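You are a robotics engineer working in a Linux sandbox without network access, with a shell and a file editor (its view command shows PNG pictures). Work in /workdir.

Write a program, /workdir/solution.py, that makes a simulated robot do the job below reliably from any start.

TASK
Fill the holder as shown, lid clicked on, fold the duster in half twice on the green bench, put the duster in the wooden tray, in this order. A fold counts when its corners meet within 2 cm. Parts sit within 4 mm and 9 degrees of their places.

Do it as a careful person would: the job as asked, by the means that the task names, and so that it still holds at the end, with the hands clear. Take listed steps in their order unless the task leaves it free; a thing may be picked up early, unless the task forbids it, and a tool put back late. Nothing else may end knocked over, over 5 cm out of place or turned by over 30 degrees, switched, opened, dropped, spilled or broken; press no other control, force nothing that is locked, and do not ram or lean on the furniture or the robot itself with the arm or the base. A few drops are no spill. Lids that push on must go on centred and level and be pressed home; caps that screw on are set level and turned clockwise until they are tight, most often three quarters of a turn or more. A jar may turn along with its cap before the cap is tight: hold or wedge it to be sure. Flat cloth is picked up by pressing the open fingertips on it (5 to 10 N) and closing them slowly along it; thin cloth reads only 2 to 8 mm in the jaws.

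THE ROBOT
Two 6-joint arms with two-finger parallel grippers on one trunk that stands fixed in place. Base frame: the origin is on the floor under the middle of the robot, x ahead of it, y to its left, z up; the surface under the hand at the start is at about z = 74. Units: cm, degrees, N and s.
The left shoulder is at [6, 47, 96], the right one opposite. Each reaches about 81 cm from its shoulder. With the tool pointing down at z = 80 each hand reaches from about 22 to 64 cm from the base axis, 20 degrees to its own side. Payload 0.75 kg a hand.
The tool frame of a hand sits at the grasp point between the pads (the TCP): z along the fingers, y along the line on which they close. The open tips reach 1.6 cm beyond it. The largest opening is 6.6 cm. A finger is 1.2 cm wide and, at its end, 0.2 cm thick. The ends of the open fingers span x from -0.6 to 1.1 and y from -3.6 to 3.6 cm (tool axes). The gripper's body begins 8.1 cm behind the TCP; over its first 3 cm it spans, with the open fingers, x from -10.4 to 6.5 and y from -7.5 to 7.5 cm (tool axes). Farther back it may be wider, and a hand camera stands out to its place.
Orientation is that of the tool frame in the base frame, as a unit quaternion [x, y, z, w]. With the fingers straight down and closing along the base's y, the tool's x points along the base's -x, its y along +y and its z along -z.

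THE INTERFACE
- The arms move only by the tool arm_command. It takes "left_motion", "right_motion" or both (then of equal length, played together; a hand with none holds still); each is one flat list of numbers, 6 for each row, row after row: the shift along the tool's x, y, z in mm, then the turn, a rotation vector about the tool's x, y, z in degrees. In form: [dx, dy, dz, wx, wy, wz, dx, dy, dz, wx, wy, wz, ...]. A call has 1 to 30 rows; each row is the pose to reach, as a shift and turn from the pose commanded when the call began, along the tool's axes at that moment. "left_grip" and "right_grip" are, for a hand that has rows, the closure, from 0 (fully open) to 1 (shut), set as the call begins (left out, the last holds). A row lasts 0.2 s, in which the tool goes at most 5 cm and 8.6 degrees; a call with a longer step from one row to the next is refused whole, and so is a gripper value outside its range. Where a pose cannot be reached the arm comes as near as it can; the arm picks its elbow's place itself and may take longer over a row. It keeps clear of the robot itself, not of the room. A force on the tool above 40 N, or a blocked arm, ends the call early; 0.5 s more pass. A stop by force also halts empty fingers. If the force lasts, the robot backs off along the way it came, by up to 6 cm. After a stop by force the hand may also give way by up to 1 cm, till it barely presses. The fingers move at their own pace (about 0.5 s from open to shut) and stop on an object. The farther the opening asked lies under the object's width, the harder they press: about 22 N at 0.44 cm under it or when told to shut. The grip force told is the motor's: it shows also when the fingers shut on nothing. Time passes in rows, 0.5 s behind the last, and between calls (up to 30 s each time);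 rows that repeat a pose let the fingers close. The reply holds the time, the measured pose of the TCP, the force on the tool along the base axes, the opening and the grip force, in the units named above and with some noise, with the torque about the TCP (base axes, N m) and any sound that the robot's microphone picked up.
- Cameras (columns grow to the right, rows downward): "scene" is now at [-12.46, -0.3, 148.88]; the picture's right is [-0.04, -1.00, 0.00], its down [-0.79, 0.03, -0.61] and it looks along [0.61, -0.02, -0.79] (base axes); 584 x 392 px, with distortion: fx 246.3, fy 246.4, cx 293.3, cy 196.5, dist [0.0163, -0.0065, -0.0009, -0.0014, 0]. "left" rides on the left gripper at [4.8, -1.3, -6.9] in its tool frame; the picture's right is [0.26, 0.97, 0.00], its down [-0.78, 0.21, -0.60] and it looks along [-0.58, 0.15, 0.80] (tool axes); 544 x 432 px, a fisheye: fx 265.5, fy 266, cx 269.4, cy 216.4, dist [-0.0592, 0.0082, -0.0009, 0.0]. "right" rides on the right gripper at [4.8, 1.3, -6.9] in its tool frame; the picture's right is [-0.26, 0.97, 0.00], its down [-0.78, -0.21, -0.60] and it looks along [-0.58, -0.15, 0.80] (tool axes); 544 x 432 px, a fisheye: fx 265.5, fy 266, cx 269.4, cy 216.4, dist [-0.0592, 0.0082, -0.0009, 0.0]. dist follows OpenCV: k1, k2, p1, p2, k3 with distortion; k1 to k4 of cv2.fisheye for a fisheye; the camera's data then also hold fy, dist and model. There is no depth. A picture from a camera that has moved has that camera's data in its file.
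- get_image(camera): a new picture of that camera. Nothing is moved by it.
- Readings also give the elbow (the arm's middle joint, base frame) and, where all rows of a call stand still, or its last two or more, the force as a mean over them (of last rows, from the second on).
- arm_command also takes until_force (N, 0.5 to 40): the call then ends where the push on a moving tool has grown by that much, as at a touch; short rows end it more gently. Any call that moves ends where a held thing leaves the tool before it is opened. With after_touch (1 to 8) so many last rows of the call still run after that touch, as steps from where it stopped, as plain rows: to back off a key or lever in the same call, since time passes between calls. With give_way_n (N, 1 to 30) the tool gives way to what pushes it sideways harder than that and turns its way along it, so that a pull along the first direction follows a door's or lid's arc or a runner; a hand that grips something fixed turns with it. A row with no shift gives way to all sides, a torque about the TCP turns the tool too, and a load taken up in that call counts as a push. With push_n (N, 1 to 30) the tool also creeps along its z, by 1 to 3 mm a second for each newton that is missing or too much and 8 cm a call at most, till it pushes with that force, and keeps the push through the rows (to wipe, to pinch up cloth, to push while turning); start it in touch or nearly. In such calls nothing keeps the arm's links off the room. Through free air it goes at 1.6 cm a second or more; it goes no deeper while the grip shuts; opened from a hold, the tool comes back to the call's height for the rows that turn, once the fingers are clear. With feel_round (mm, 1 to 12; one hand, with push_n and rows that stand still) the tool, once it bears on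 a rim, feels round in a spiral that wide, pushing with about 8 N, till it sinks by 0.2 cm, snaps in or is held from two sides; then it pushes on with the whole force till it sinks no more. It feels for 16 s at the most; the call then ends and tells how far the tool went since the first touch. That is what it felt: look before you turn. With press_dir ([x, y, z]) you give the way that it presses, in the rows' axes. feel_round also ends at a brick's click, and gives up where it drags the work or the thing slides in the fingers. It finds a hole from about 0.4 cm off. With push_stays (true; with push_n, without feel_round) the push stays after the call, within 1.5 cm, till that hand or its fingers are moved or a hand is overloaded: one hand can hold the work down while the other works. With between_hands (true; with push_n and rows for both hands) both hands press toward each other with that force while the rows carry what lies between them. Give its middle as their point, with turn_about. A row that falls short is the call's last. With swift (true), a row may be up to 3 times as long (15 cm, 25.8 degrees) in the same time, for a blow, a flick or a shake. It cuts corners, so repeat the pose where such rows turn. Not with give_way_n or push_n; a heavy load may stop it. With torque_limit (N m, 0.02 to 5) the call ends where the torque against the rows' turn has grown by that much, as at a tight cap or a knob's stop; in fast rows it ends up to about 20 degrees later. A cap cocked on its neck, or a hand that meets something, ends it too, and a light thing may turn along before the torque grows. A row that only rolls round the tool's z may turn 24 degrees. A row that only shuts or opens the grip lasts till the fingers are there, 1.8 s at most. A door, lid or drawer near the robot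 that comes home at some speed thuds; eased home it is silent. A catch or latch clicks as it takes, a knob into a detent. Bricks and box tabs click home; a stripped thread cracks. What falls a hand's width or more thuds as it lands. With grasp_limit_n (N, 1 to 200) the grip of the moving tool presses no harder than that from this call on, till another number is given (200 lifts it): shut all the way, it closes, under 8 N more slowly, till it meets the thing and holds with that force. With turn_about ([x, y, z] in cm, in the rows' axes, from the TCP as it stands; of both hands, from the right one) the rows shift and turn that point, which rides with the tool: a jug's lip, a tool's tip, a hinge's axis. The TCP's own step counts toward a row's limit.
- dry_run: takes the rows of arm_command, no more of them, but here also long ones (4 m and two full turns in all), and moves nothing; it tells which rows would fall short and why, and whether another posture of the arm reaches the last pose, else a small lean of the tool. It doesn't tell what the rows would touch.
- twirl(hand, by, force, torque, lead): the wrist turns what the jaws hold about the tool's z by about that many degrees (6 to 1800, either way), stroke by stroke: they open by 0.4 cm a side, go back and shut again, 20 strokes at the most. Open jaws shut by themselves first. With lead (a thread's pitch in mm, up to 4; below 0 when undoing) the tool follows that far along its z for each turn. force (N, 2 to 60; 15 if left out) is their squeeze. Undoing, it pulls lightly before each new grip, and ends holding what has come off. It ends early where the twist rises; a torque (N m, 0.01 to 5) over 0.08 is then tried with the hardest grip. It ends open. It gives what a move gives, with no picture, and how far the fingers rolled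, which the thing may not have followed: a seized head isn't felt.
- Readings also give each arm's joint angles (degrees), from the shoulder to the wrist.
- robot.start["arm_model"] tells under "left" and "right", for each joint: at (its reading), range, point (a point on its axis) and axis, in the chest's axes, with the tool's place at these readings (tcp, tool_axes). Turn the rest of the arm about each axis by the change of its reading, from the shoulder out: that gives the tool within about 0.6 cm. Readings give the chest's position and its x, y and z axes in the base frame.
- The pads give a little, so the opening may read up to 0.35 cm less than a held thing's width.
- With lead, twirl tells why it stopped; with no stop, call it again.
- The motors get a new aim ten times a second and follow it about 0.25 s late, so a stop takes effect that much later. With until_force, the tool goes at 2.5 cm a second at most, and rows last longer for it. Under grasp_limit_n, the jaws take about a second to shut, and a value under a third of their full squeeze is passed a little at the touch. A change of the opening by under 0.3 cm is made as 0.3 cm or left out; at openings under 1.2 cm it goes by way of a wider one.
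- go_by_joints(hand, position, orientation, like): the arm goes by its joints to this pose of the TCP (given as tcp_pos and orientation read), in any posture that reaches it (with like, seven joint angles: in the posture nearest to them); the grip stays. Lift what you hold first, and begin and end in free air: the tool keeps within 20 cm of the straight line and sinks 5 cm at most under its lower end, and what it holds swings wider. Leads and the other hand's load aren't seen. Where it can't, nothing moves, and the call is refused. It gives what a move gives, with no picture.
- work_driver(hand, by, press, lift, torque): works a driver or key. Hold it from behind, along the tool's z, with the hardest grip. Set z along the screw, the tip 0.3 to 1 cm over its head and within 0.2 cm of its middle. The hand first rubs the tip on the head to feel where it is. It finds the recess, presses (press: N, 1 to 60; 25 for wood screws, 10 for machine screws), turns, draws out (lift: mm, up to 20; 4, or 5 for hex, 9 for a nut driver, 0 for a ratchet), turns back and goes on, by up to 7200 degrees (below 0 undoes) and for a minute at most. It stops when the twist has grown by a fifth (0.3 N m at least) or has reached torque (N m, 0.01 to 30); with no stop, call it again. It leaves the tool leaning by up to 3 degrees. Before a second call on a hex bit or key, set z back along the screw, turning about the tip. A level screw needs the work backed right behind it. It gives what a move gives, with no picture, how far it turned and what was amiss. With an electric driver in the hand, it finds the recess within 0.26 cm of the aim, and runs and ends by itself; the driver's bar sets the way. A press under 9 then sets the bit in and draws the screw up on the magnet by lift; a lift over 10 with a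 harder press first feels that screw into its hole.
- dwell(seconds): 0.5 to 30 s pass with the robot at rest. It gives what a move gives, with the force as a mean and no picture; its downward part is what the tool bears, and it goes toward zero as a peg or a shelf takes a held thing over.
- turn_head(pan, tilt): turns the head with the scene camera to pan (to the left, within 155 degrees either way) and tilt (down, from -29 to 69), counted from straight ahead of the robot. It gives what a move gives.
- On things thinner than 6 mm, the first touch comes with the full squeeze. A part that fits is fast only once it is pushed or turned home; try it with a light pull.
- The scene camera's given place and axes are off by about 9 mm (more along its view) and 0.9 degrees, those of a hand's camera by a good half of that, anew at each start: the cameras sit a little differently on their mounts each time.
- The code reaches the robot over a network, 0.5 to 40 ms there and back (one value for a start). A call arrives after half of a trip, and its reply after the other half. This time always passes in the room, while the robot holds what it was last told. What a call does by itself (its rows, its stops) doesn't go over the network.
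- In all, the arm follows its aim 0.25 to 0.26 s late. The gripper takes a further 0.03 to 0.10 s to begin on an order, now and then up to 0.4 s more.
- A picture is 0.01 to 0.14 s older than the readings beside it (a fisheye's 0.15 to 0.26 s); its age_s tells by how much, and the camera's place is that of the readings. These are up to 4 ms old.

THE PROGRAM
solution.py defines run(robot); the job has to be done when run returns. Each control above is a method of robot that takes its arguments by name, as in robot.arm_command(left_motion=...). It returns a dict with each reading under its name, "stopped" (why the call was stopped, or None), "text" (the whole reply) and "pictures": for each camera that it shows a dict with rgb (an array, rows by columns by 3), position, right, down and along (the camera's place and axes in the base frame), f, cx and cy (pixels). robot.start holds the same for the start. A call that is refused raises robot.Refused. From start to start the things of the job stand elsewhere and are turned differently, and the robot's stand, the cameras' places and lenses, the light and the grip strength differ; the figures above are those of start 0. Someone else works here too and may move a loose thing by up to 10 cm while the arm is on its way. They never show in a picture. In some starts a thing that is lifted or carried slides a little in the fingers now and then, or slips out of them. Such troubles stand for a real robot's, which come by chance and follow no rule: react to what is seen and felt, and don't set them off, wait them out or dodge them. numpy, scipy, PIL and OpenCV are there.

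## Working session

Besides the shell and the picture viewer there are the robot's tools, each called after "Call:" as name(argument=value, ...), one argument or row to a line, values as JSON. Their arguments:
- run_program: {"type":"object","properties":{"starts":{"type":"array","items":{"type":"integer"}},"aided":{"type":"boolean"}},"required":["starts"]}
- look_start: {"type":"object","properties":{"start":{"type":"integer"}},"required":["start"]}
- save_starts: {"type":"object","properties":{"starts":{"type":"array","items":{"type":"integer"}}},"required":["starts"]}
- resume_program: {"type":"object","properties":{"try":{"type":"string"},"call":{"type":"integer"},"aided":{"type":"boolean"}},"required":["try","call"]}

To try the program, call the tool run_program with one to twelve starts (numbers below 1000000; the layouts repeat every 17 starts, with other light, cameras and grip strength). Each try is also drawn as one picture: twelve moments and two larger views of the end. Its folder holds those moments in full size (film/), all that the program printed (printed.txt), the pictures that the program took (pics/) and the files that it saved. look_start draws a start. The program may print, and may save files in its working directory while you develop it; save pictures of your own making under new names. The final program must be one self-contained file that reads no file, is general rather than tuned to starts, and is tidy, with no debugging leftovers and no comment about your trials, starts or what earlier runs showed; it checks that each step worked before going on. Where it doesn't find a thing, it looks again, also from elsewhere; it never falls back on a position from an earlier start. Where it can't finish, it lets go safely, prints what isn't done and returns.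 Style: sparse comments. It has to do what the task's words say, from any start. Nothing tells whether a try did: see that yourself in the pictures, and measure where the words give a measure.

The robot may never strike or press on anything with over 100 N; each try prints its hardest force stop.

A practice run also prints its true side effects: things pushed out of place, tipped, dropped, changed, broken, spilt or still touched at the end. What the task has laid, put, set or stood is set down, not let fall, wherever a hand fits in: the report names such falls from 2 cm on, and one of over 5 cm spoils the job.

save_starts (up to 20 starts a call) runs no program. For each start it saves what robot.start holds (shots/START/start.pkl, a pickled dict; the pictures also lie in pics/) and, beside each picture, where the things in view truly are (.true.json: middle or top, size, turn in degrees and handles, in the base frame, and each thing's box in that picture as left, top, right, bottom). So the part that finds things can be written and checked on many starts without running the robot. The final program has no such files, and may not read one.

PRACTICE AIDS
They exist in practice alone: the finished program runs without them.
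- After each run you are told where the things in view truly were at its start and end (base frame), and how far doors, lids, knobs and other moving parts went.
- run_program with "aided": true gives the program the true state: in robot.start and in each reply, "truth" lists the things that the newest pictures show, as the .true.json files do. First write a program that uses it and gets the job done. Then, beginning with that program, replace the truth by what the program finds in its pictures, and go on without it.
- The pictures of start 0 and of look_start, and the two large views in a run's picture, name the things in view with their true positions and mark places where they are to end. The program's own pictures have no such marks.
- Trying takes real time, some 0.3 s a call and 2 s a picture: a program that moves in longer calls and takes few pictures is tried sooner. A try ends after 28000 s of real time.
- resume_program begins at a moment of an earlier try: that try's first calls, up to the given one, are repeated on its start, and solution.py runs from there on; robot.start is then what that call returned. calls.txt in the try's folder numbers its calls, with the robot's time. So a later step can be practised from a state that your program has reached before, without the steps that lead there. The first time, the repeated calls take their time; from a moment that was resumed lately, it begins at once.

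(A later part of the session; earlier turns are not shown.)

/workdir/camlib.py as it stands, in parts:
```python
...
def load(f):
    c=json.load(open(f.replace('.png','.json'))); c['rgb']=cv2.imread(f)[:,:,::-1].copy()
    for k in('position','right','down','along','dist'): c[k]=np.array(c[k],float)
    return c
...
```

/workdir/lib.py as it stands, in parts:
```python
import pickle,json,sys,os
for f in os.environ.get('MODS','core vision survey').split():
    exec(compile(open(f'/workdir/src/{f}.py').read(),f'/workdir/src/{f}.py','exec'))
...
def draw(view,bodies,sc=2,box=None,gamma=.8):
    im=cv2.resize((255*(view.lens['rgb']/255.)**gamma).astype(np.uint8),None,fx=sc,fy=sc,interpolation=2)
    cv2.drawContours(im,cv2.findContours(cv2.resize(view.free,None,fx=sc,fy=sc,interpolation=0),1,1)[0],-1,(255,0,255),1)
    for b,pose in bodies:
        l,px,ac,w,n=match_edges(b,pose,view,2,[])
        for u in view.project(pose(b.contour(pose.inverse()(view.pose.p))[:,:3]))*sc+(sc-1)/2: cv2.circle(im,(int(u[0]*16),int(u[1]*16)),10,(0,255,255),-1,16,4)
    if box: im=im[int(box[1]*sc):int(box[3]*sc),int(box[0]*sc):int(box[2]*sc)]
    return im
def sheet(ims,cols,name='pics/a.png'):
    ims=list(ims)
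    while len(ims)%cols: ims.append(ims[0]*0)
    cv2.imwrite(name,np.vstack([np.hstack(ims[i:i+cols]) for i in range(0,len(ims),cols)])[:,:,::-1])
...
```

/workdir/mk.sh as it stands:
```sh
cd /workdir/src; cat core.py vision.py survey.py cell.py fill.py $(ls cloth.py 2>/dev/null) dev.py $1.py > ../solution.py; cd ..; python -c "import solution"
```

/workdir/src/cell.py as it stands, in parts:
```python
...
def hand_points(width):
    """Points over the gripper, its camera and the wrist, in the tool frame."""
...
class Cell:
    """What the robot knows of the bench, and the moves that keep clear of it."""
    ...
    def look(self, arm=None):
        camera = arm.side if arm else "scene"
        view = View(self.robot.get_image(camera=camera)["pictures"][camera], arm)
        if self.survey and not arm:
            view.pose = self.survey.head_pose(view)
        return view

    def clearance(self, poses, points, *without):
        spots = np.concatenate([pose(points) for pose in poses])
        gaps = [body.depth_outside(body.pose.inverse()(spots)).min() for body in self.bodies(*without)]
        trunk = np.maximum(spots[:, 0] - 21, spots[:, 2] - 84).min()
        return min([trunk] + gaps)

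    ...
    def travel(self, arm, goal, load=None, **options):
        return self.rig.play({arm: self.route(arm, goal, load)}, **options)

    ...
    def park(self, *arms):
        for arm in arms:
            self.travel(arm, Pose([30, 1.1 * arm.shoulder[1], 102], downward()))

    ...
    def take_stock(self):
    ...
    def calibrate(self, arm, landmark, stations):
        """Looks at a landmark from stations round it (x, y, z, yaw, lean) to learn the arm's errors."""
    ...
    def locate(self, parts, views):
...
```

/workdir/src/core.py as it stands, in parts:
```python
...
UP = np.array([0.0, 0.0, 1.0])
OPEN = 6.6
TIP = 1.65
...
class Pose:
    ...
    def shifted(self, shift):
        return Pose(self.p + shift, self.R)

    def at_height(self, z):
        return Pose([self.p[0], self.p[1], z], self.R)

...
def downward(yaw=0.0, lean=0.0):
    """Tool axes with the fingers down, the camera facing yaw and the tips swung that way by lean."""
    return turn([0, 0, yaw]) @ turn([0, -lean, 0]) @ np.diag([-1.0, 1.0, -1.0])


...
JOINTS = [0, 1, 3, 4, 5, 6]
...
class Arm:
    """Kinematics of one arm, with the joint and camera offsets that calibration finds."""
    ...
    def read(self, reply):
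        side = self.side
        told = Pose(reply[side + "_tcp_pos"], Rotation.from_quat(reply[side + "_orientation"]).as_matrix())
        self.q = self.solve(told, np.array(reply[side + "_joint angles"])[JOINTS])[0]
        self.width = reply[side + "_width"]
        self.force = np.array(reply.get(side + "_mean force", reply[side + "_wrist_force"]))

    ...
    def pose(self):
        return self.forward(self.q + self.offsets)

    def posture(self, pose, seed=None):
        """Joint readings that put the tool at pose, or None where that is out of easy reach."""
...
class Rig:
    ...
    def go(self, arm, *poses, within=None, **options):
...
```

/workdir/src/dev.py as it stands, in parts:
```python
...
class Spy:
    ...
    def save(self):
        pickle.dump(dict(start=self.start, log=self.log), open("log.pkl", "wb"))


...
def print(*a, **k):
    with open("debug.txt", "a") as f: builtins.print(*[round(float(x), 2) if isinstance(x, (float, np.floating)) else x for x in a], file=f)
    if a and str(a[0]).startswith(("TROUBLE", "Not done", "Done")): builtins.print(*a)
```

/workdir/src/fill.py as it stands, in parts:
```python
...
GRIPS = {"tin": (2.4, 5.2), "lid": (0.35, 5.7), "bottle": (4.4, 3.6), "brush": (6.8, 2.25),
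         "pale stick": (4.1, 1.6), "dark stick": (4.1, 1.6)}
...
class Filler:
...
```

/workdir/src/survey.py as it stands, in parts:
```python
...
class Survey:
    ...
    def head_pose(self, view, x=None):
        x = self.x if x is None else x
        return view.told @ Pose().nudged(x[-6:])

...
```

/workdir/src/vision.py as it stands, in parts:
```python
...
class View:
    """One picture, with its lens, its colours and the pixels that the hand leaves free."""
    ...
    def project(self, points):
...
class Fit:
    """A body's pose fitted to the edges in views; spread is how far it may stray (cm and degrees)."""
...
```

View /workdir/pics/a.png

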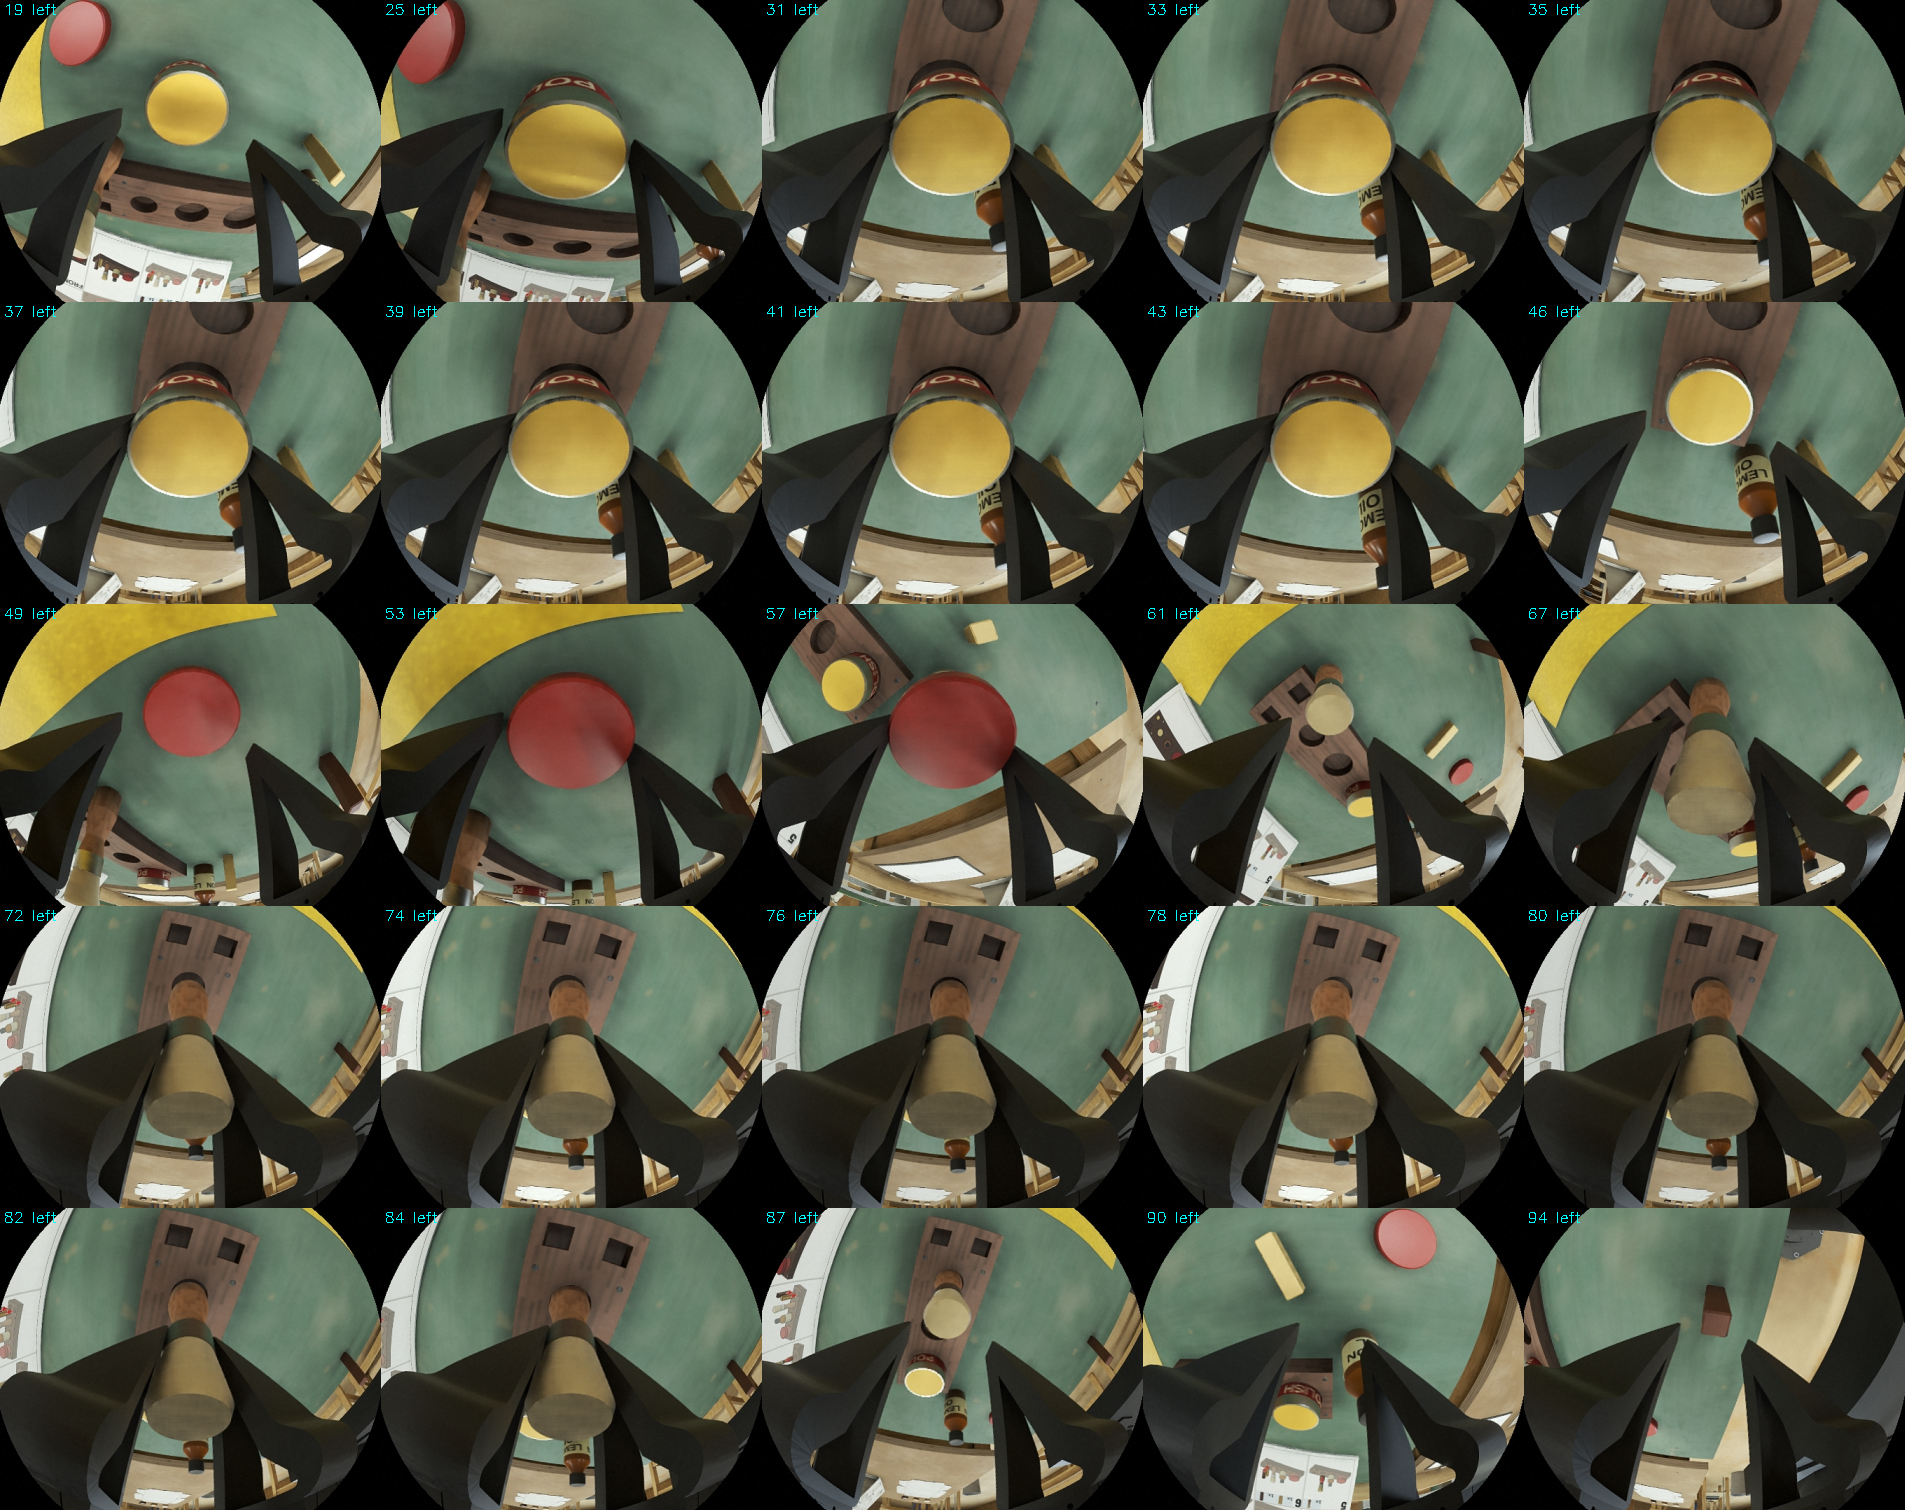

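```bash
cd /workdir; sed -i "s/'core vision survey'/'core vision survey cell fill'/" lib.py; cat >> lib.py <<'E'
class Replay:
    class Refused(Exception): pass
    def __init__(s,d):
        L=pickle.load(open(d+'/log.pkl','rb'));s.start=L['start'];s.log=L['log'];s.n=0;s.truth={};s.extra=L.get('extra')
    def __getattr__(s,name):
        def f(**kw):
            nm,k,r=s.log[s.n];s.n+=1;assert nm==name,(nm,name,s.n);return r
        return f
def DEV(*a): return ''
def view_at(cell,n):
    log=cell.robot.log
    r=next(log[i][2] for i in range(n-1,-1,-1) if 'left_tcp_pos' in log[i][2])
    for a in cell.rig.arms:
        a.q=np.array(r[a.side+'_joint angles'])[JOINTS];a.read(r)
    (c,p),=log[n-1][2]['pictures'].items()
    v=View(p,None if c=='scene' else getattr(cell.rig,c))
    if c=='scene': v.pose=cell.survey.head_pose(v)
    return v
def truth_at(cell,n):
    T={}
    for r in [cell.robot.start]+[l[2] for l in cell.robot.log[:n]]:
        for t in r.get('truth') or []: T[t['name']+('_top' if 'top' in t else '')]=t
    return T
E
cat > t10.py <<'E'
from lib import *
c=Cell(Replay('runs/011_start0'));c.take_stock();f=Filler(c)
V=c.calibrate(f.arm,c.holder,[(-8, 0, 26, 0, -20), (-10, 12, 22, -20, -10), (-20, 0, 20, 0, 0), (-10, -12, 22, 20, -10),(-2, -4, 17, 80, 0), (-4, 4, 17, -60, 0)])
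c.locate(c.parts,V);ims=[]
for name,n in(('tin',25),('lid',53),('brush',67),('dark stick',98),('bottle',90),('tin',19)):
    v=view_at(c,n);p=f.named[name];pose=Fit(p,[v],p.pose,[.5,.5,.01,.01,.01,5],(8,5,3,2,2)).pose
    u=v.project(pose([0,0,p.height*.6]));w=110 if n not in(90,19) else 73.3;x,y=int(u[0]-w),int(max(0,u[1]-w))
    ims.append(draw(v,[(p,pose)],300/w,(x,y,x+2*w,y+2*w),gamma=.6)[:598,:598])
sheet(ims,3)
E
python t10.py >/dev/null
```

```text
Traceback (most recent call last):
  File "/workdir/t10.py", line 6, in <module>
    v=view_at(c,n);p=f.named[name];pose=Fit(p,[v],p.pose,[.5,.5,.01,.01,.01,5],(8,5,3,2,2)).pose
  File "/workdir/lib.py", line 37, in view_at
    (c,p),=log[n-1][2]['pictures'].items()
    ^^^^^^
ValueError: not enough values to unpack (expected 1, got 0)
```

View /workdir/pics/a.png

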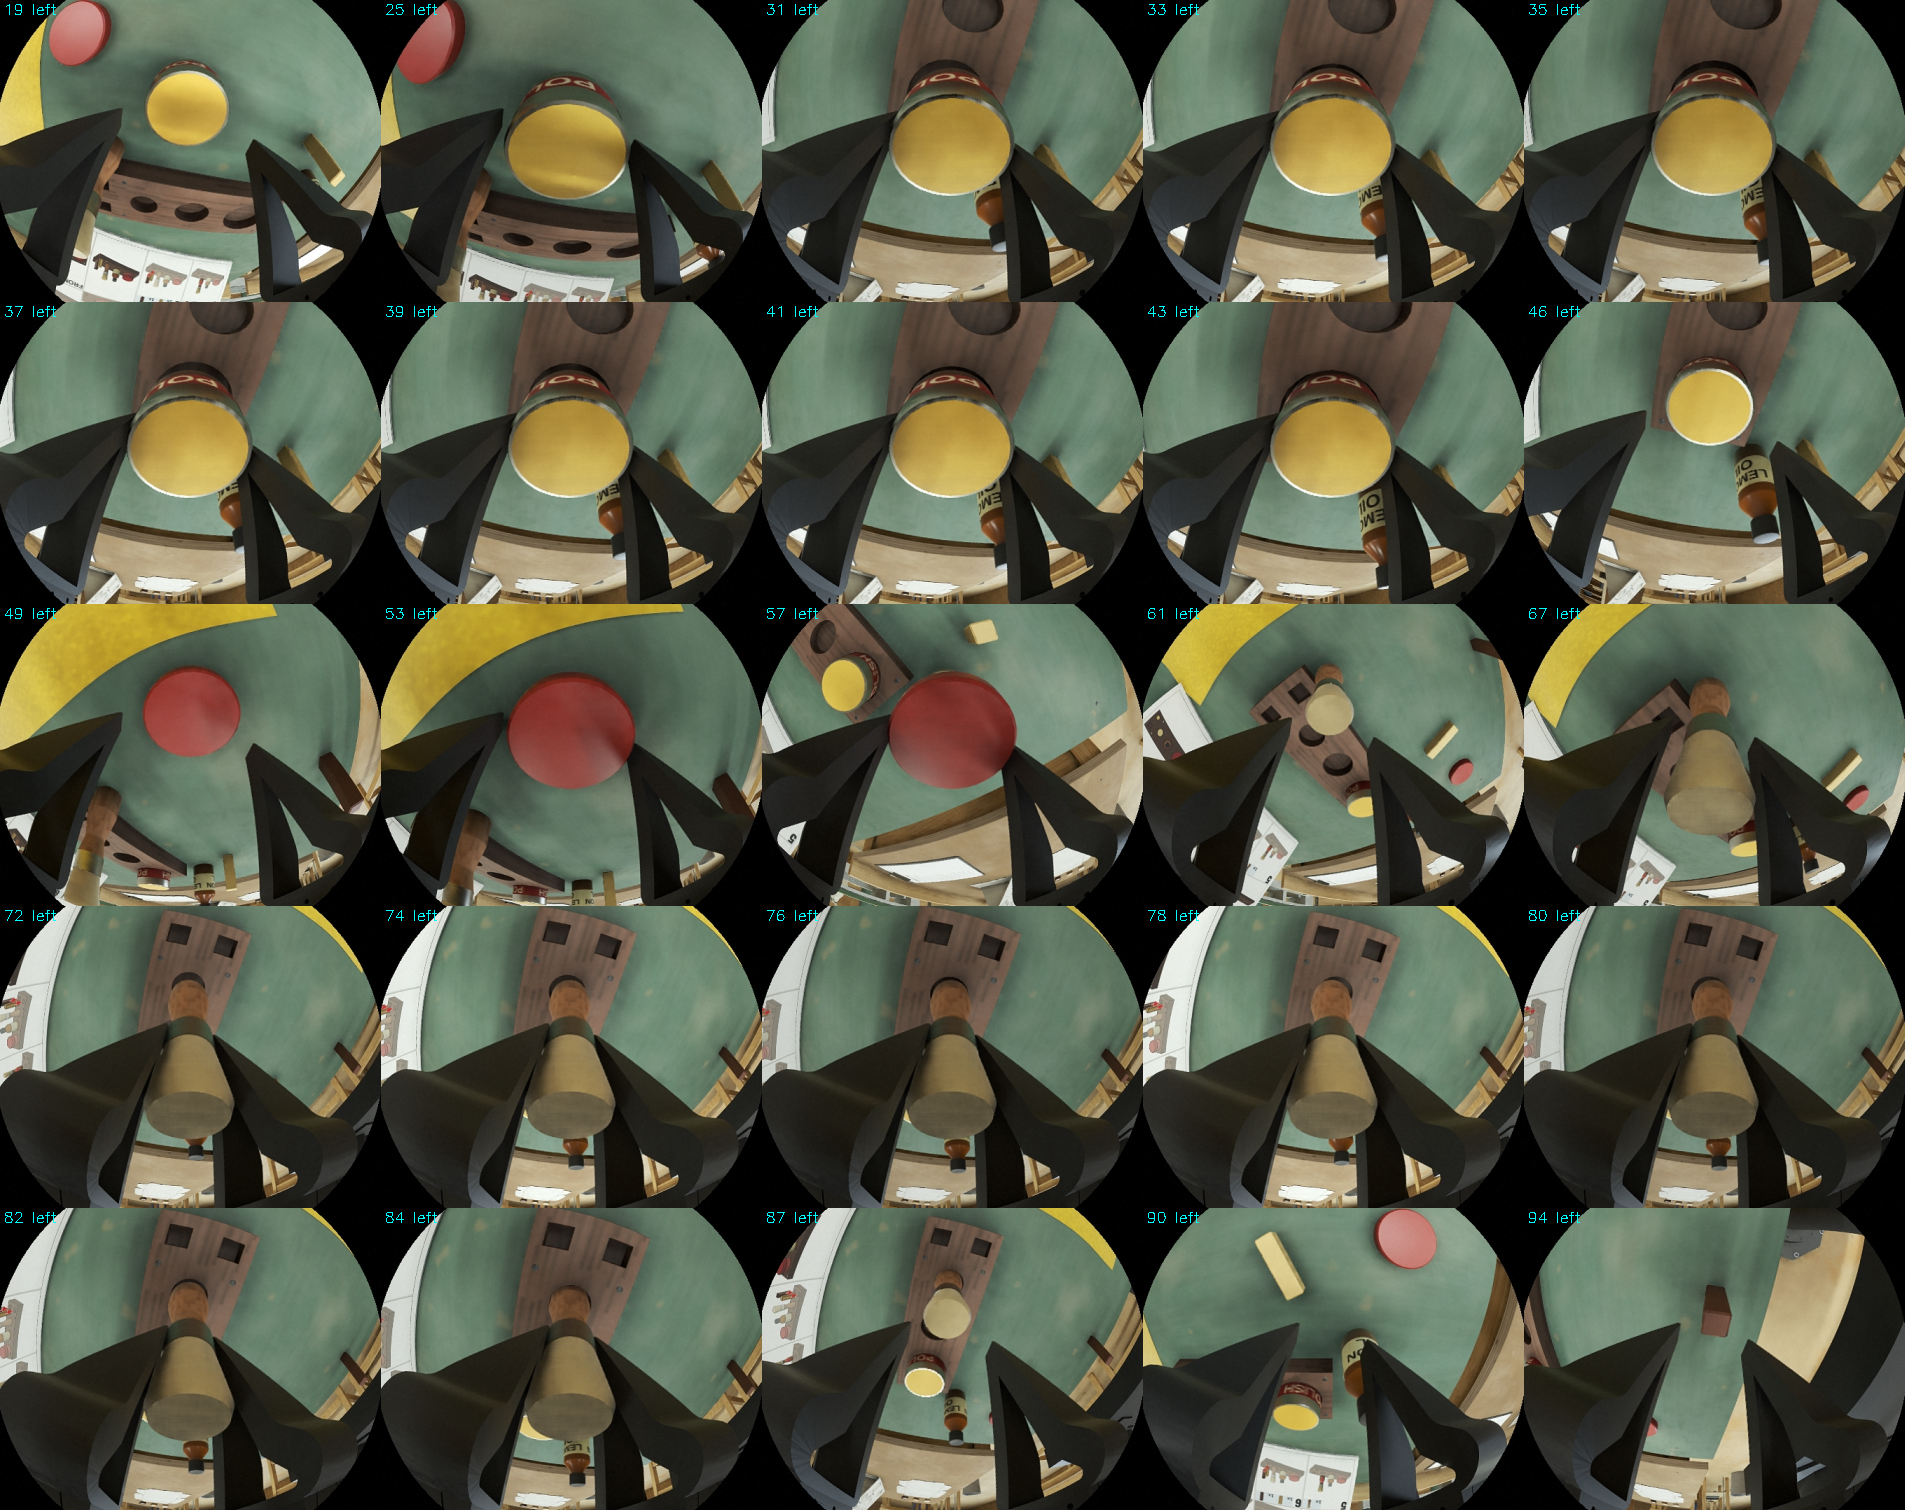

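```bash
cd /workdir; grep get_image runs/011_start0/calls.txt | tail -8 | cut -d' ' -f1 | xargs; n=$(grep get_image runs/011_start0/calls.txt | awk '$1>94{print $1;exit}'); sed -i "s/'dark stick',98/'dark stick',$n/" t10.py; python t10.py >/dev/null && echo ok
```

```text
90 94 97 102 104 106 109 111
ok
```

View /workdir/pics/a.png

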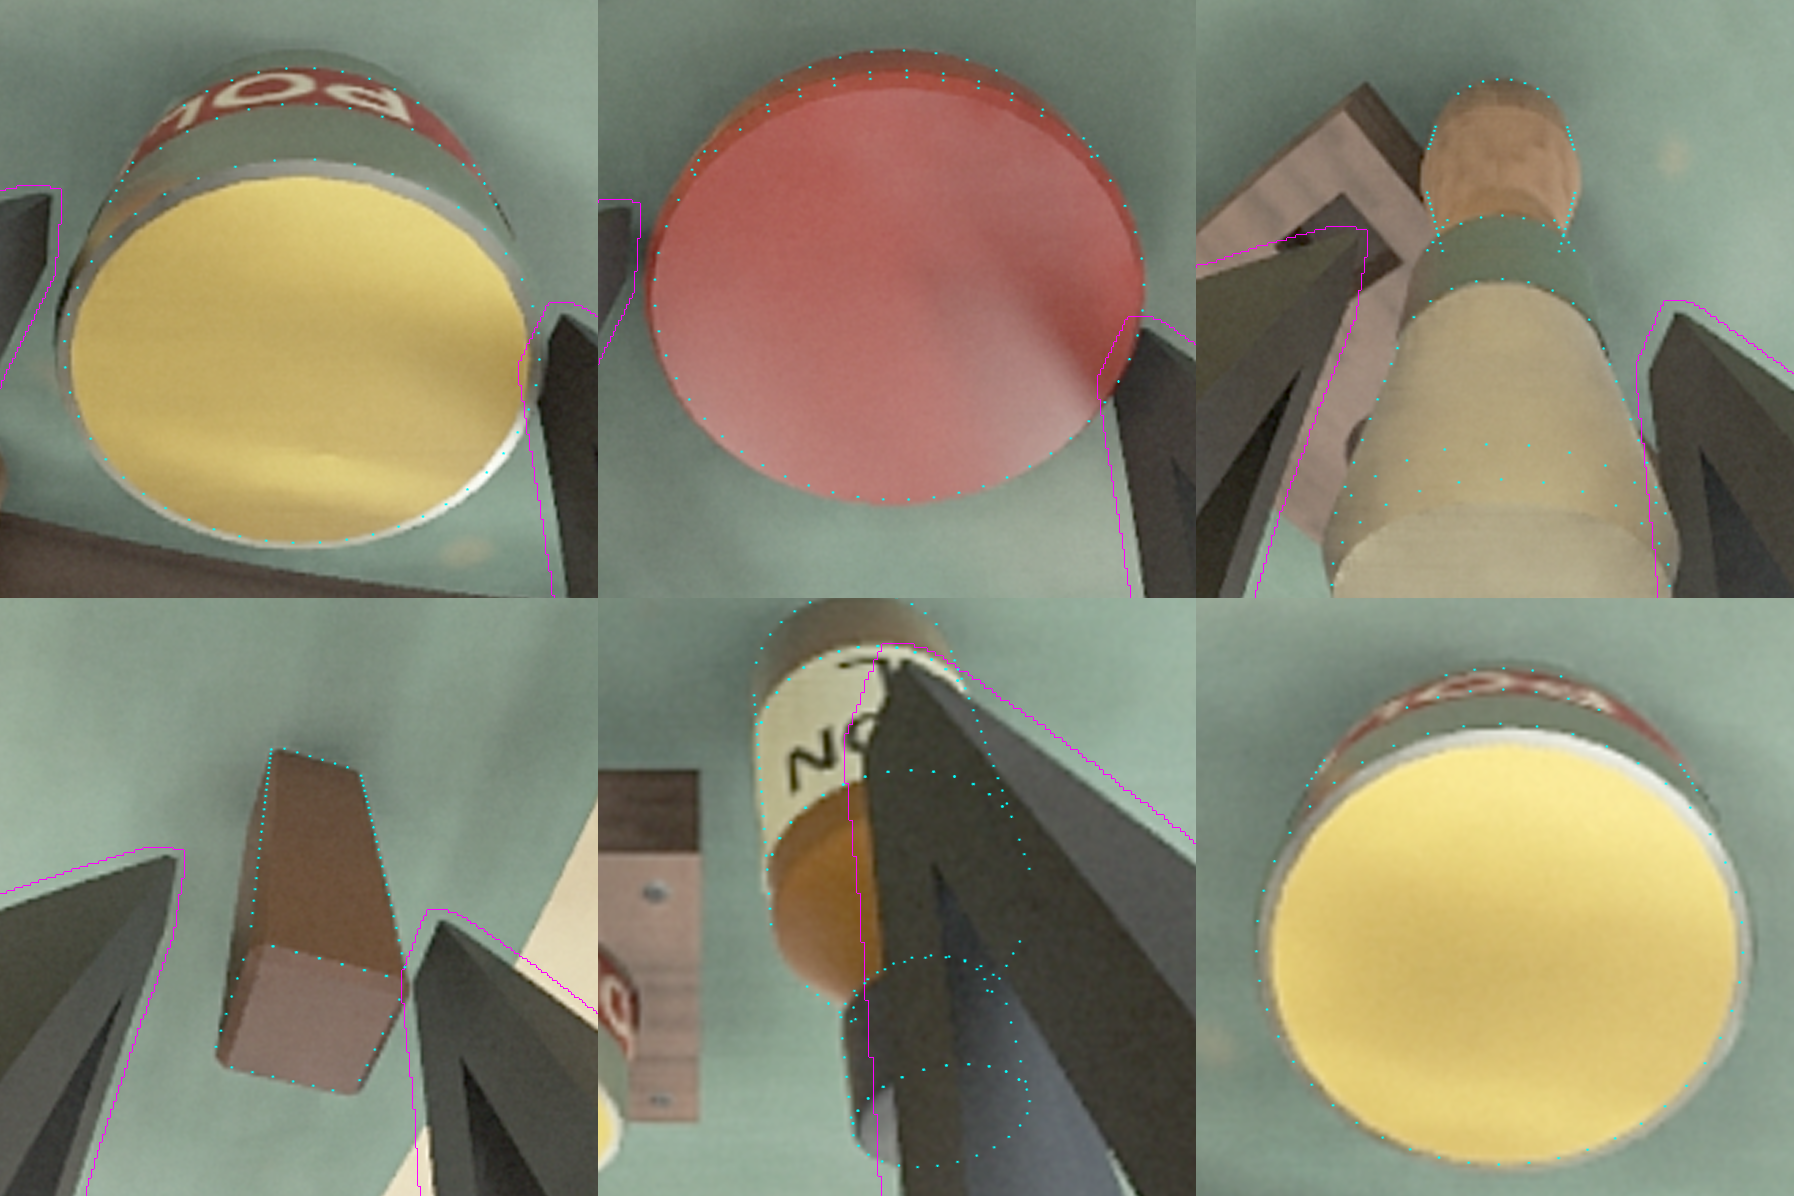

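```bash
cd /workdir; cat > src/t_model.py <<'E'


def run(robot):
    spy = Spy(robot); tags = []
    try:
        cell = Cell(spy); cell.take_stock(); f = Filler(cell); arm = f.arm
        views = cell.calibrate(arm, cell.holder, [(-8, 0, 26, 0, -20), (-10, 12, 22, -20, -10), (-20, 0, 20, 0, 0), (-10, -12, 22, 20, -10), (-2, -4, 17, 80, 0), (-4, 4, 17, -60, 0)])
        cell.calibrate(cell.rig.right, cell.tray, [(-4, 0, 26, 0, -10), (-4, 10, 22, -40, 0), (-4, -10, 22, 40, 0), (0, 4, 20, -90, 0), (-16, 0, 16, 0, 15), (-14, 0, 8, 30, 0), (5, 0, 9, 0, 0), (0, 5, 9, 90, 0)])
        cell.park(cell.rig.right)
        cell.locate(cell.parts, views); pts = hand_points(OPEN)
        for part in cell.parts:
            for yaws, back, rise, lean in [(range(-90, 1, 15), 0, 0.4, 0), (range(30, 121, 15), 0, 0.4, 0), (range(-40, 60, 20), 0, 3, 0),
                                           (range(-60, 0, 10), 0, 0.5, 30), (range(10, 90, 10), 0, 0.5, 30), (range(-30, 90, 10), 4, 0, 45), (range(60, 120, 10), 2, 4, -15)]:
                for yaw in yaws:
                    R = downward(yaw, lean); pose = Pose(part.pose.p + (GRIPS[part.name][0] + TIP + rise) * UP - back * R[:, 2], R)
                    way = [pose.shifted(k * UP) for k in (0, 2, 4, 7, 10)]
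                    if all(arm.posture(w) is not None for w in way) and cell.clearance(way, pts, part) > 1.2 and cell.clearance(way, pts) > 0.35 and pose(pts)[:, 2].min() > 74.6:
                        try: cell.travel(arm, pose.shifted(6 * UP))
                        except Trouble: continue
                        cell.rig.go(arm, pose, within=.2); cell.look(arm); tags.append((part.name, spy.n)); cell.rig.go(arm, pose.shifted(7 * UP)); break
    except Trouble as e:
        print("TROUBLE", e)
    finally:
        pickle.dump(tags, open("tags.pkl", "wb")); spy.save()
E
sh mk.sh t_model
```

```text
(no output)
```

Call:
run_program(
  starts=[3,12],
  aided=true,
)

```text
start 3: the program ran to its end; ended at 4 s after 1 calls; force stops 0; side effects: none; picture: runs/012_start3/film.png
truly, at the start (base frame, cm): polish tin middle [36.4, 29.0, 76.1], turned -5.0 degrees; lemon oil bottle middle [26.7, 48.6, 78.7], turned 24.0 degrees; round wax brush middle [24.7, 40.5, 79.6], turned -137.0 degrees; pale filler stick middle [30.2, 33.5, 77.1], turned -83.0 degrees; dark filler stick middle [39.6, 57.8, 77.1], turned -53.0 degrees; red lid middle [27.3, 26.4, 74.6], turned 106.0 degrees; duster middle [39.9, 1.3, 74.0], its own corners [[20.8, 17.4, 74.1], [24.1, -16.8, 74.1], [58.1, -14.1, 74.1], [54.8, 20.0, 74.1]], 100% lying open; green bench top [60.0, 2.0, 74.0], turned -90.0 degrees; wooden tray middle [47.4, -35.8, 75.5], turned -75.0 degrees
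truly, at the end (base frame, cm): polish tin middle [36.4, 29.0, 76.1], turned -5.0 degrees; lemon oil bottle middle [26.7, 48.6, 78.7], turned 24.0 degrees; round wax brush middle [24.7, 40.5, 79.6], turned -137.0 degrees; pale filler stick middle [30.2, 33.5, 77.1], turned -83.0 degrees; dark filler stick middle [39.6, 57.8, 77.1], turned -53.0 degrees; red lid middle [27.3, 26.4, 74.6], turned 106.0 degrees; duster middle [39.9, 1.3, 74.0], its own corners [[20.8, 17.4, 74.1], [24.1, -16.8, 74.1], [58.1, -14.1, 74.1], [54.8, 20.0, 74.1]], 100% lying open; green bench top [60.0, 2.0, 74.0], turned -90.0 degrees; wooden tray middle [47.4, -35.8, 75.5], turned -75.0 degrees
TROUBLE the right hand has no clear way to [ 30.  -51.7 102. ]

start 12: the program ran to its end; ended at 437 s after 210 calls; force stops 1, the hardest at 43 N; side effects: none; picture: runs/012_start12/film.png
truly, at the start (base frame, cm): polish tin middle [27.4, 36.7, 76.1], turned -134.0 degrees; lemon oil bottle middle [26.7, 26.8, 78.7], turned 75.0 degrees; round wax brush middle [38.6, 44.1, 79.6], turned 120.0 degrees; pale filler stick middle [32.4, 51.0, 77.1], turned -79.0 degrees; dark filler stick middle [37.2, 35.7, 77.1], turned 15.0 degrees; red lid middle [31.7, 19.6, 74.6], turned 16.0 degrees; duster middle [40.2, -0.9, 74.0], its own corners [[23.2, 17.5, 74.1], [22.2, -16.9, 74.1], [56.4, -18.5, 74.1], [57.2, 15.8, 74.1]], 100% lying open; green bench top [60.0, -3.0, 74.0], turned -90.0 degrees; wooden tray top [51.3, -44.4, 74.5], turned -96.0 degrees
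truly, at the end (base frame, cm): polish tin middle [27.4, 36.7, 76.1], turned -134.0 degrees; lemon oil bottle middle [26.7, 26.8, 78.7], turned 75.0 degrees; round wax brush middle [38.6, 44.1, 79.6], turned 120.0 degrees; pale filler stick middle [32.4, 51.0, 77.1], turned -79.0 degrees; dark filler stick middle [37.2, 35.7, 77.1], turned 15.0 degrees; red lid middle [31.7, 19.5, 74.6], turned 16.0 degrees; duster middle [40.2, -0.9, 74.0], its own corners [[23.2, 17.5, 74.1], [22.2, -16.9, 74.1], [56.4, -18.5, 74.1], [57.2, 15.8, 74.1]], 100% lying open; green bench top [60.0, -3.0, 74.0], turned -90.0 degrees; wooden tray top [51.3, -44.4, 74.5], turned -96.0 degrees; wooden tray middle [51.3, -44.4, 75.5], turned -96.0 degrees
```

```bash
cd /workdir; grep -v "^  refine" runs/012_start12/debug.txt | cut -c1-330; cat > t11.py <<'E'
from lib import *
for s in range(17):
    st=pickle.load(open(f'shots/{s}/start.pkl','rb'))
    print(s,[(np.array(st[h+'_tcp_pos']).round(),Arm(st,h).q.round(),Arm(st,h).posture(Arm(st,h).pose.at_height(max(102,st[h+'_tcp_pos'][2])),Arm(st,h).q) is not None) for h in('left','right')])
print(Arm(st,'left').limits)
L=pickle.load(open('runs/012_start12/log.pkl','rb'))['log']
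for i,(n,k,r) in enumerate(L):
    if r.get('stopped'): print(i+1,r['left_tcp_pos'],r['left_orientation'],r['left_joint angles'],L[i-1][2].get('left_tcp_pos'),L[i+1][2].get('left_tcp_pos'))
E
python t11.py | sed 's/array//g'
```

```text
holder 0.59 0.98 [50.46 31.   74.  ]
tray 0.57 0.82 [ 50.66 -45.39  74.  ]
leaflet 0.72 0.87 [74.07 24.53 74.  ]
left 6 [ 0.91  0.16 -0.5  -2.65 -1.97 -4.75] [0.34 1.41 0.77 0.52 0.71 0.71 0.97 1.45]
right 6 [-0.43 -0.18 -0.26 -2.62  1.58 -2.61] [0.42 1.71 0.73 0.59 0.73 0.64 0.94 1.47 0.61 0.62 0.55 1.06 0.71 3.45]
   #58 {'stopped': 'stopped in row 3 (left hand): the force on the tool passed its limit at 43 N (the readings are from after the stop); the commanded pose is now the measured one', 'stops so far': '1, the hardest at 43 N', 'stopped in row 3 (left hand)': 'the force on the tool passed its limit at 43 N (the readings are from aft
   #60 {'stops so far': '1, the hardest at 43 N'}
   #61 {'stops so far': '1, the hardest at 43 N'}
   #62 {'stops so far': '1, the hardest at 43 N'}
   #63 {'stops so far': '1, the hardest at 43 N'}
   #65 {'stops so far': '1, the hardest at 43 N'}
   #66 {'stops so far': '1, the hardest at 43 N'}
   #67 {'stops so far': '1, the hardest at 43 N'}
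   #69 {'stops so far': '1, the hardest at 43 N'}
   #70 {'stops so far': '1, the hardest at 43 N'}
   #71 {'stops so far': '1, the hardest at 43 N'}
   #73 {'stops so far': '1, the hardest at 43 N'}
   #74 {'stops so far': '1, the hardest at 43 N'}
   #75 {'stops so far': '1, the hardest at 43 N'}
   #76 {'stops so far': '1, the hardest at 43 N'}
   #77 {'stops so far': '1, the hardest at 43 N'}
   #79 {'stops so far': '1, the hardest at 43 N'}
   #80 {'stops so far': '1, the hardest at 43 N'}
   #81 {'stops so far': '1, the hardest at 43 N'}
   #83 {'stops so far': '1, the hardest at 43 N'}
   #84 {'stops so far': '1, the hardest at 43 N'}
   #85 {'stops so far': '1, the hardest at 43 N'}
   #86 {'stops so far': '1, the hardest at 43 N'}
   #87 {'stops so far': '1, the hardest at 43 N'}
   #88 {'stops so far': '1, the hardest at 43 N'}
   #89 {'stops so far': '1, the hardest at 43 N'}
   #91 {'stops so far': '1, the hardest at 43 N'}
   #92 {'stops so far': '1, the hardest at 43 N'}
   #93 {'stops so far': '1, the hardest at 43 N'}
   #95 {'stops so far': '1, the hardest at 43 N'}
   #96 {'stops so far': '1, the hardest at 43 N'}
   #97 {'stops so far': '1, the hardest at 43 N'}
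   #98 {'stops so far': '1, the hardest at 43 N'}
   #99 {'stops so far': '1, the hardest at 43 N'}
   #101 {'stops so far': '1, the hardest at 43 N'}
   #102 {'stops so far': '1, the hardest at 43 N'}
   #103 {'stops so far': '1, the hardest at 43 N'}
   #104 {'stops so far': '1, the hardest at 43 N'}
   #105 {'stops so far': '1, the hardest at 43 N'}
   #107 {'stops so far': '1, the hardest at 43 N'}
   #108 {'stops so far': '1, the hardest at 43 N'}
   #109 {'stops so far': '1, the hardest at 43 N'}
   #111 {'stops so far': '1, the hardest at 43 N'}
   #112 {'stops so far': '1, the hardest at 43 N'}
   #113 {'stops so far': '1, the hardest at 43 N'}
   #115 {'stops so far': '1, the hardest at 43 N'}
   #116 {'stops so far': '1, the hardest at 43 N'}
   #117 {'stops so far': '1, the hardest at 43 N'}
   #119 {'stops so far': '1, the hardest at 43 N'}
   #120 {'stops so far': '1, the hardest at 43 N'}
   #121 {'stops so far': '1, the hardest at 43 N'}
   #123 {'stops so far': '1, the hardest at 43 N'}
   #124 {'stops so far': '1, the hardest at 43 N'}
   #125 {'stops so far': '1, the hardest at 43 N'}
   #126 {'stops so far': '1, the hardest at 43 N'}
   #127 {'stops so far': '1, the hardest at 43 N'}
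   #129 {'stops so far': '1, the hardest at 43 N'}
   #130 {'stops so far': '1, the hardest at 43 N'}
   #131 {'stops so far': '1, the hardest at 43 N'}
   #132 {'stops so far': '1, the hardest at 43 N'}
   #133 {'stops so far': '1, the hardest at 43 N'}
   #134 {'stops so far': '1, the hardest at 43 N'}
   #136 {'stops so far': '1, the hardest at 43 N'}
   #137 {'stops so far': '1, the hardest at 43 N'}
   #138 {'stops so far': '1, the hardest at 43 N'}
   #139 {'stops so far': '1, the hardest at 43 N'}
   #140 {'stops so far': '1, the hardest at 43 N'}
   #141 {'stops so far': '1, the hardest at 43 N'}
   #142 {'stops so far': '1, the hardest at 43 N'}
   #144 {'stops so far': '1, the hardest at 43 N'}
   #145 {'stops so far': '1, the hardest at 43 N'}
   #146 {'stops so far': '1, the hardest at 43 N'}
   #148 {'stops so far': '1, the hardest at 43 N'}
   #149 {'stops so far': '1, the hardest at 43 N'}
   #150 {'stops so far': '1, the hardest at 43 N'}
   #151 {'stops so far': '1, the hardest at 43 N'}
   #153 {'stops so far': '1, the hardest at 43 N'}
   #154 {'stops so far': '1, the hardest at 43 N'}
   #155 {'stops so far': '1, the hardest at 43 N'}
   #157 {'stops so far': '1, the hardest at 43 N'}
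   #158 {'stops so far': '1, the hardest at 43 N'}
   #159 {'stops so far': '1, the hardest at 43 N'}
   #160 {'stops so far': '1, the hardest at 43 N'}
   #161 {'stops so far': '1, the hardest at 43 N'}
   #163 {'stops so far': '1, the hardest at 43 N'}
   #164 {'stops so far': '1, the hardest at 43 N'}
   #165 {'stops so far': '1, the hardest at 43 N'}
   #166 {'stops so far': '1, the hardest at 43 N'}
   #168 {'stops so far': '1, the hardest at 43 N'}
   #169 {'stops so far': '1, the hardest at 43 N'}
   #170 {'stops so far': '1, the hardest at 43 N'}
   #171 {'stops so far': '1, the hardest at 43 N'}
   #172 {'stops so far': '1, the hardest at 43 N'}
   #173 {'stops so far': '1, the hardest at 43 N'}
   #174 {'stops so far': '1, the hardest at 43 N'}
   #176 {'stops so far': '1, the hardest at 43 N'}
   #177 {'stops so far': '1, the hardest at 43 N'}
   #178 {'stops so far': '1, the hardest at 43 N'}
   #179 {'stops so far': '1, the hardest at 43 N'}
   #181 {'stops so far': '1, the hardest at 43 N'}
   #182 {'stops so far': '1, the hardest at 43 N'}
   #183 {'stops so far': '1, the hardest at 43 N'}
   #185 {'stops so far': '1, the hardest at 43 N'}
   #186 {'stops so far': '1, the hardest at 43 N'}
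   #187 {'stops so far': '1, the hardest at 43 N'}
   #188 {'stops so far': '1, the hardest at 43 N'}
   #190 {'stops so far': '1, the hardest at 43 N'}
   #191 {'stops so far': '1, the hardest at 43 N'}
   #192 {'stops so far': '1, the hardest at 43 N'}
   #193 {'stops so far': '1, the hardest at 43 N'}
   #195 {'stops so far': '1, the hardest at 43 N'}
   #196 {'stops so far': '1, the hardest at 43 N'}
   #197 {'stops so far': '1, the hardest at 43 N'}
   #198 {'stops so far': '1, the hardest at 43 N'}
   #199 {'stops so far': '1, the hardest at 43 N'}
   #200 {'stops so far': '1, the hardest at 43 N'}
   #201 {'stops so far': '1, the hardest at 43 N'}
   #202 {'stops so far': '1, the hardest at 43 N'}
   #204 {'stops so far': '1, the hardest at 43 N'}
   #205 {'stops so far': '1, the hardest at 43 N'}
   #206 {'stops so far': '1, the hardest at 43 N'}
   #207 {'stops so far': '1, the hardest at 43 N'}
   #208 {'stops so far': '1, the hardest at 43 N'}
   #210 {'stops so far': '1, the hardest at 43 N'}
0 [(([39., 30., 98.]), ([ 28.,   5., 100.,  -0.,  76.,  28.]), True), (([ 34., -10.,  99.]), ([53., 23., 71., -0., 87., 53.]), True)]
1 [(([ 35.,  23., 105.]), ([40.,  4., 87., -0., 91., 39.]), True), (([ 27., -10., 107.]), ([60., 15., 68.,  0., 98., 60.]), True)]
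2 [(([ 35.,  23., 102.]), ([40.,  4., 92.,  0., 85., 40.]), True), (([ 34., -11., 100.]), ([53., 20., 74., -0., 87., 52.]), True)]
3 [(([35., 38., 99.]), ([ 18.,  -7., 111.,  -0.,  78.,  18.]), True), (([35.,  1., 95.]), ([ 59.,  51.,  30.,   0., 101.,  58.]), False)]
4 [(([ 37.,  20., 102.]), ([41., 10., 85.,  0., 86., 41.]), True), (([ 28.,  -6., 108.]), ([ 62.,  25.,  52.,  -0., 105.,  61.]), True)]
5 [(([ 28.,   7., 106.]), ([61., 22., 61., -0., 99., 61.]), True), (([ 30., -18., 108.]), ([50.,  5., 81., -0., 95., 50.]), True)]
6 [(([39., 28., 98.]), ([30.,  6., 97.,  0., 78., 30.]), True), (([34., -9., 99.]), ([54., 25., 69., -0., 88., 53.]), True)]
7 [(([ 36.,  21., 102.]), ([41.,  9., 86.,  0., 86., 41.]), True), (([ 33., -12., 103.]), ([52., 18., 71.,  0., 92., 52.]), True)]
8 [(([ 35.,  23., 101.]), ([40.,  5., 94.,  0., 83., 39.]), True), (([ 35.,  -5., 103.]), ([ 56.,  36.,  43.,   0., 102.,  55.]), True)]
9 [(([44., 31., 98.]), ([22., 13., 88.,  0., 80., 22.]), True), (([ 34.,  -8., 100.]), ([54., 27., 63.,  0., 92., 54.]), True)]
10 [(([ 32.,  16., 104.]), ([51.,  9., 81.,  0., 90., 50.]), True), (([ 33., -13., 105.]), ([52., 15., 71.,  0., 94., 51.]), True)]
11 [(([ 40.,  28., 107.]), ([30.,  6., 80., -0., 95., 30.]), True), (([ 28.,  -5., 108.]), ([ 62.,  28.,  46.,  -0., 107.,  62.]), True)]
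12 [(([ 38.,  32., 101.]), ([ 25.,  -0., 100.,   0.,  81.,  25.]), True), (([ 34.,  -7., 101.]), ([55., 28., 58.,  0., 95., 54.]), True)]
13 [(([ 32.,  27., 108.]), ([38., -5., 92.,  0., 94., 37.]), True), (([ 35.,  -2., 100.]), ([ 57.,  42.,  37.,   0., 103.,  57.]), True)]
14 [(([ 34.,  24., 106.]), ([39.,  2., 88.,  0., 91., 39.]), True), (([ 28.,  -4., 107.]), ([ 62.,  29.,  46.,   0., 107.,  62.]), True)]
15 [(([ 31.,  17., 106.]), ([50.,  8., 80., -0., 93., 50.]), True), (([ 32., -14., 100.]), ([51., 14., 83.,  0., 85., 51.]), True)]
16 [(([ 31.,  18., 107.]), ([50.,  6., 82., -0., 94., 50.]), True), (([ 28.,  -6., 108.]), ([ 62.,  26.,  49.,  -0., 106.,  61.]), True)]
[[-175.  175.]
 [-104.   70.]
 [   2.  178.]
 [-175.  175.]
 [-105.  126.]
 [-175.  175.]]
58 [32.5, 20.47, 76.92] [0.757, -0.653, -0.015, 0.015] [44.1, 27.1, 0.0, 113.4, 2.7, 41.2, 140.4] [32.51, 20.5, 76.9] None
```

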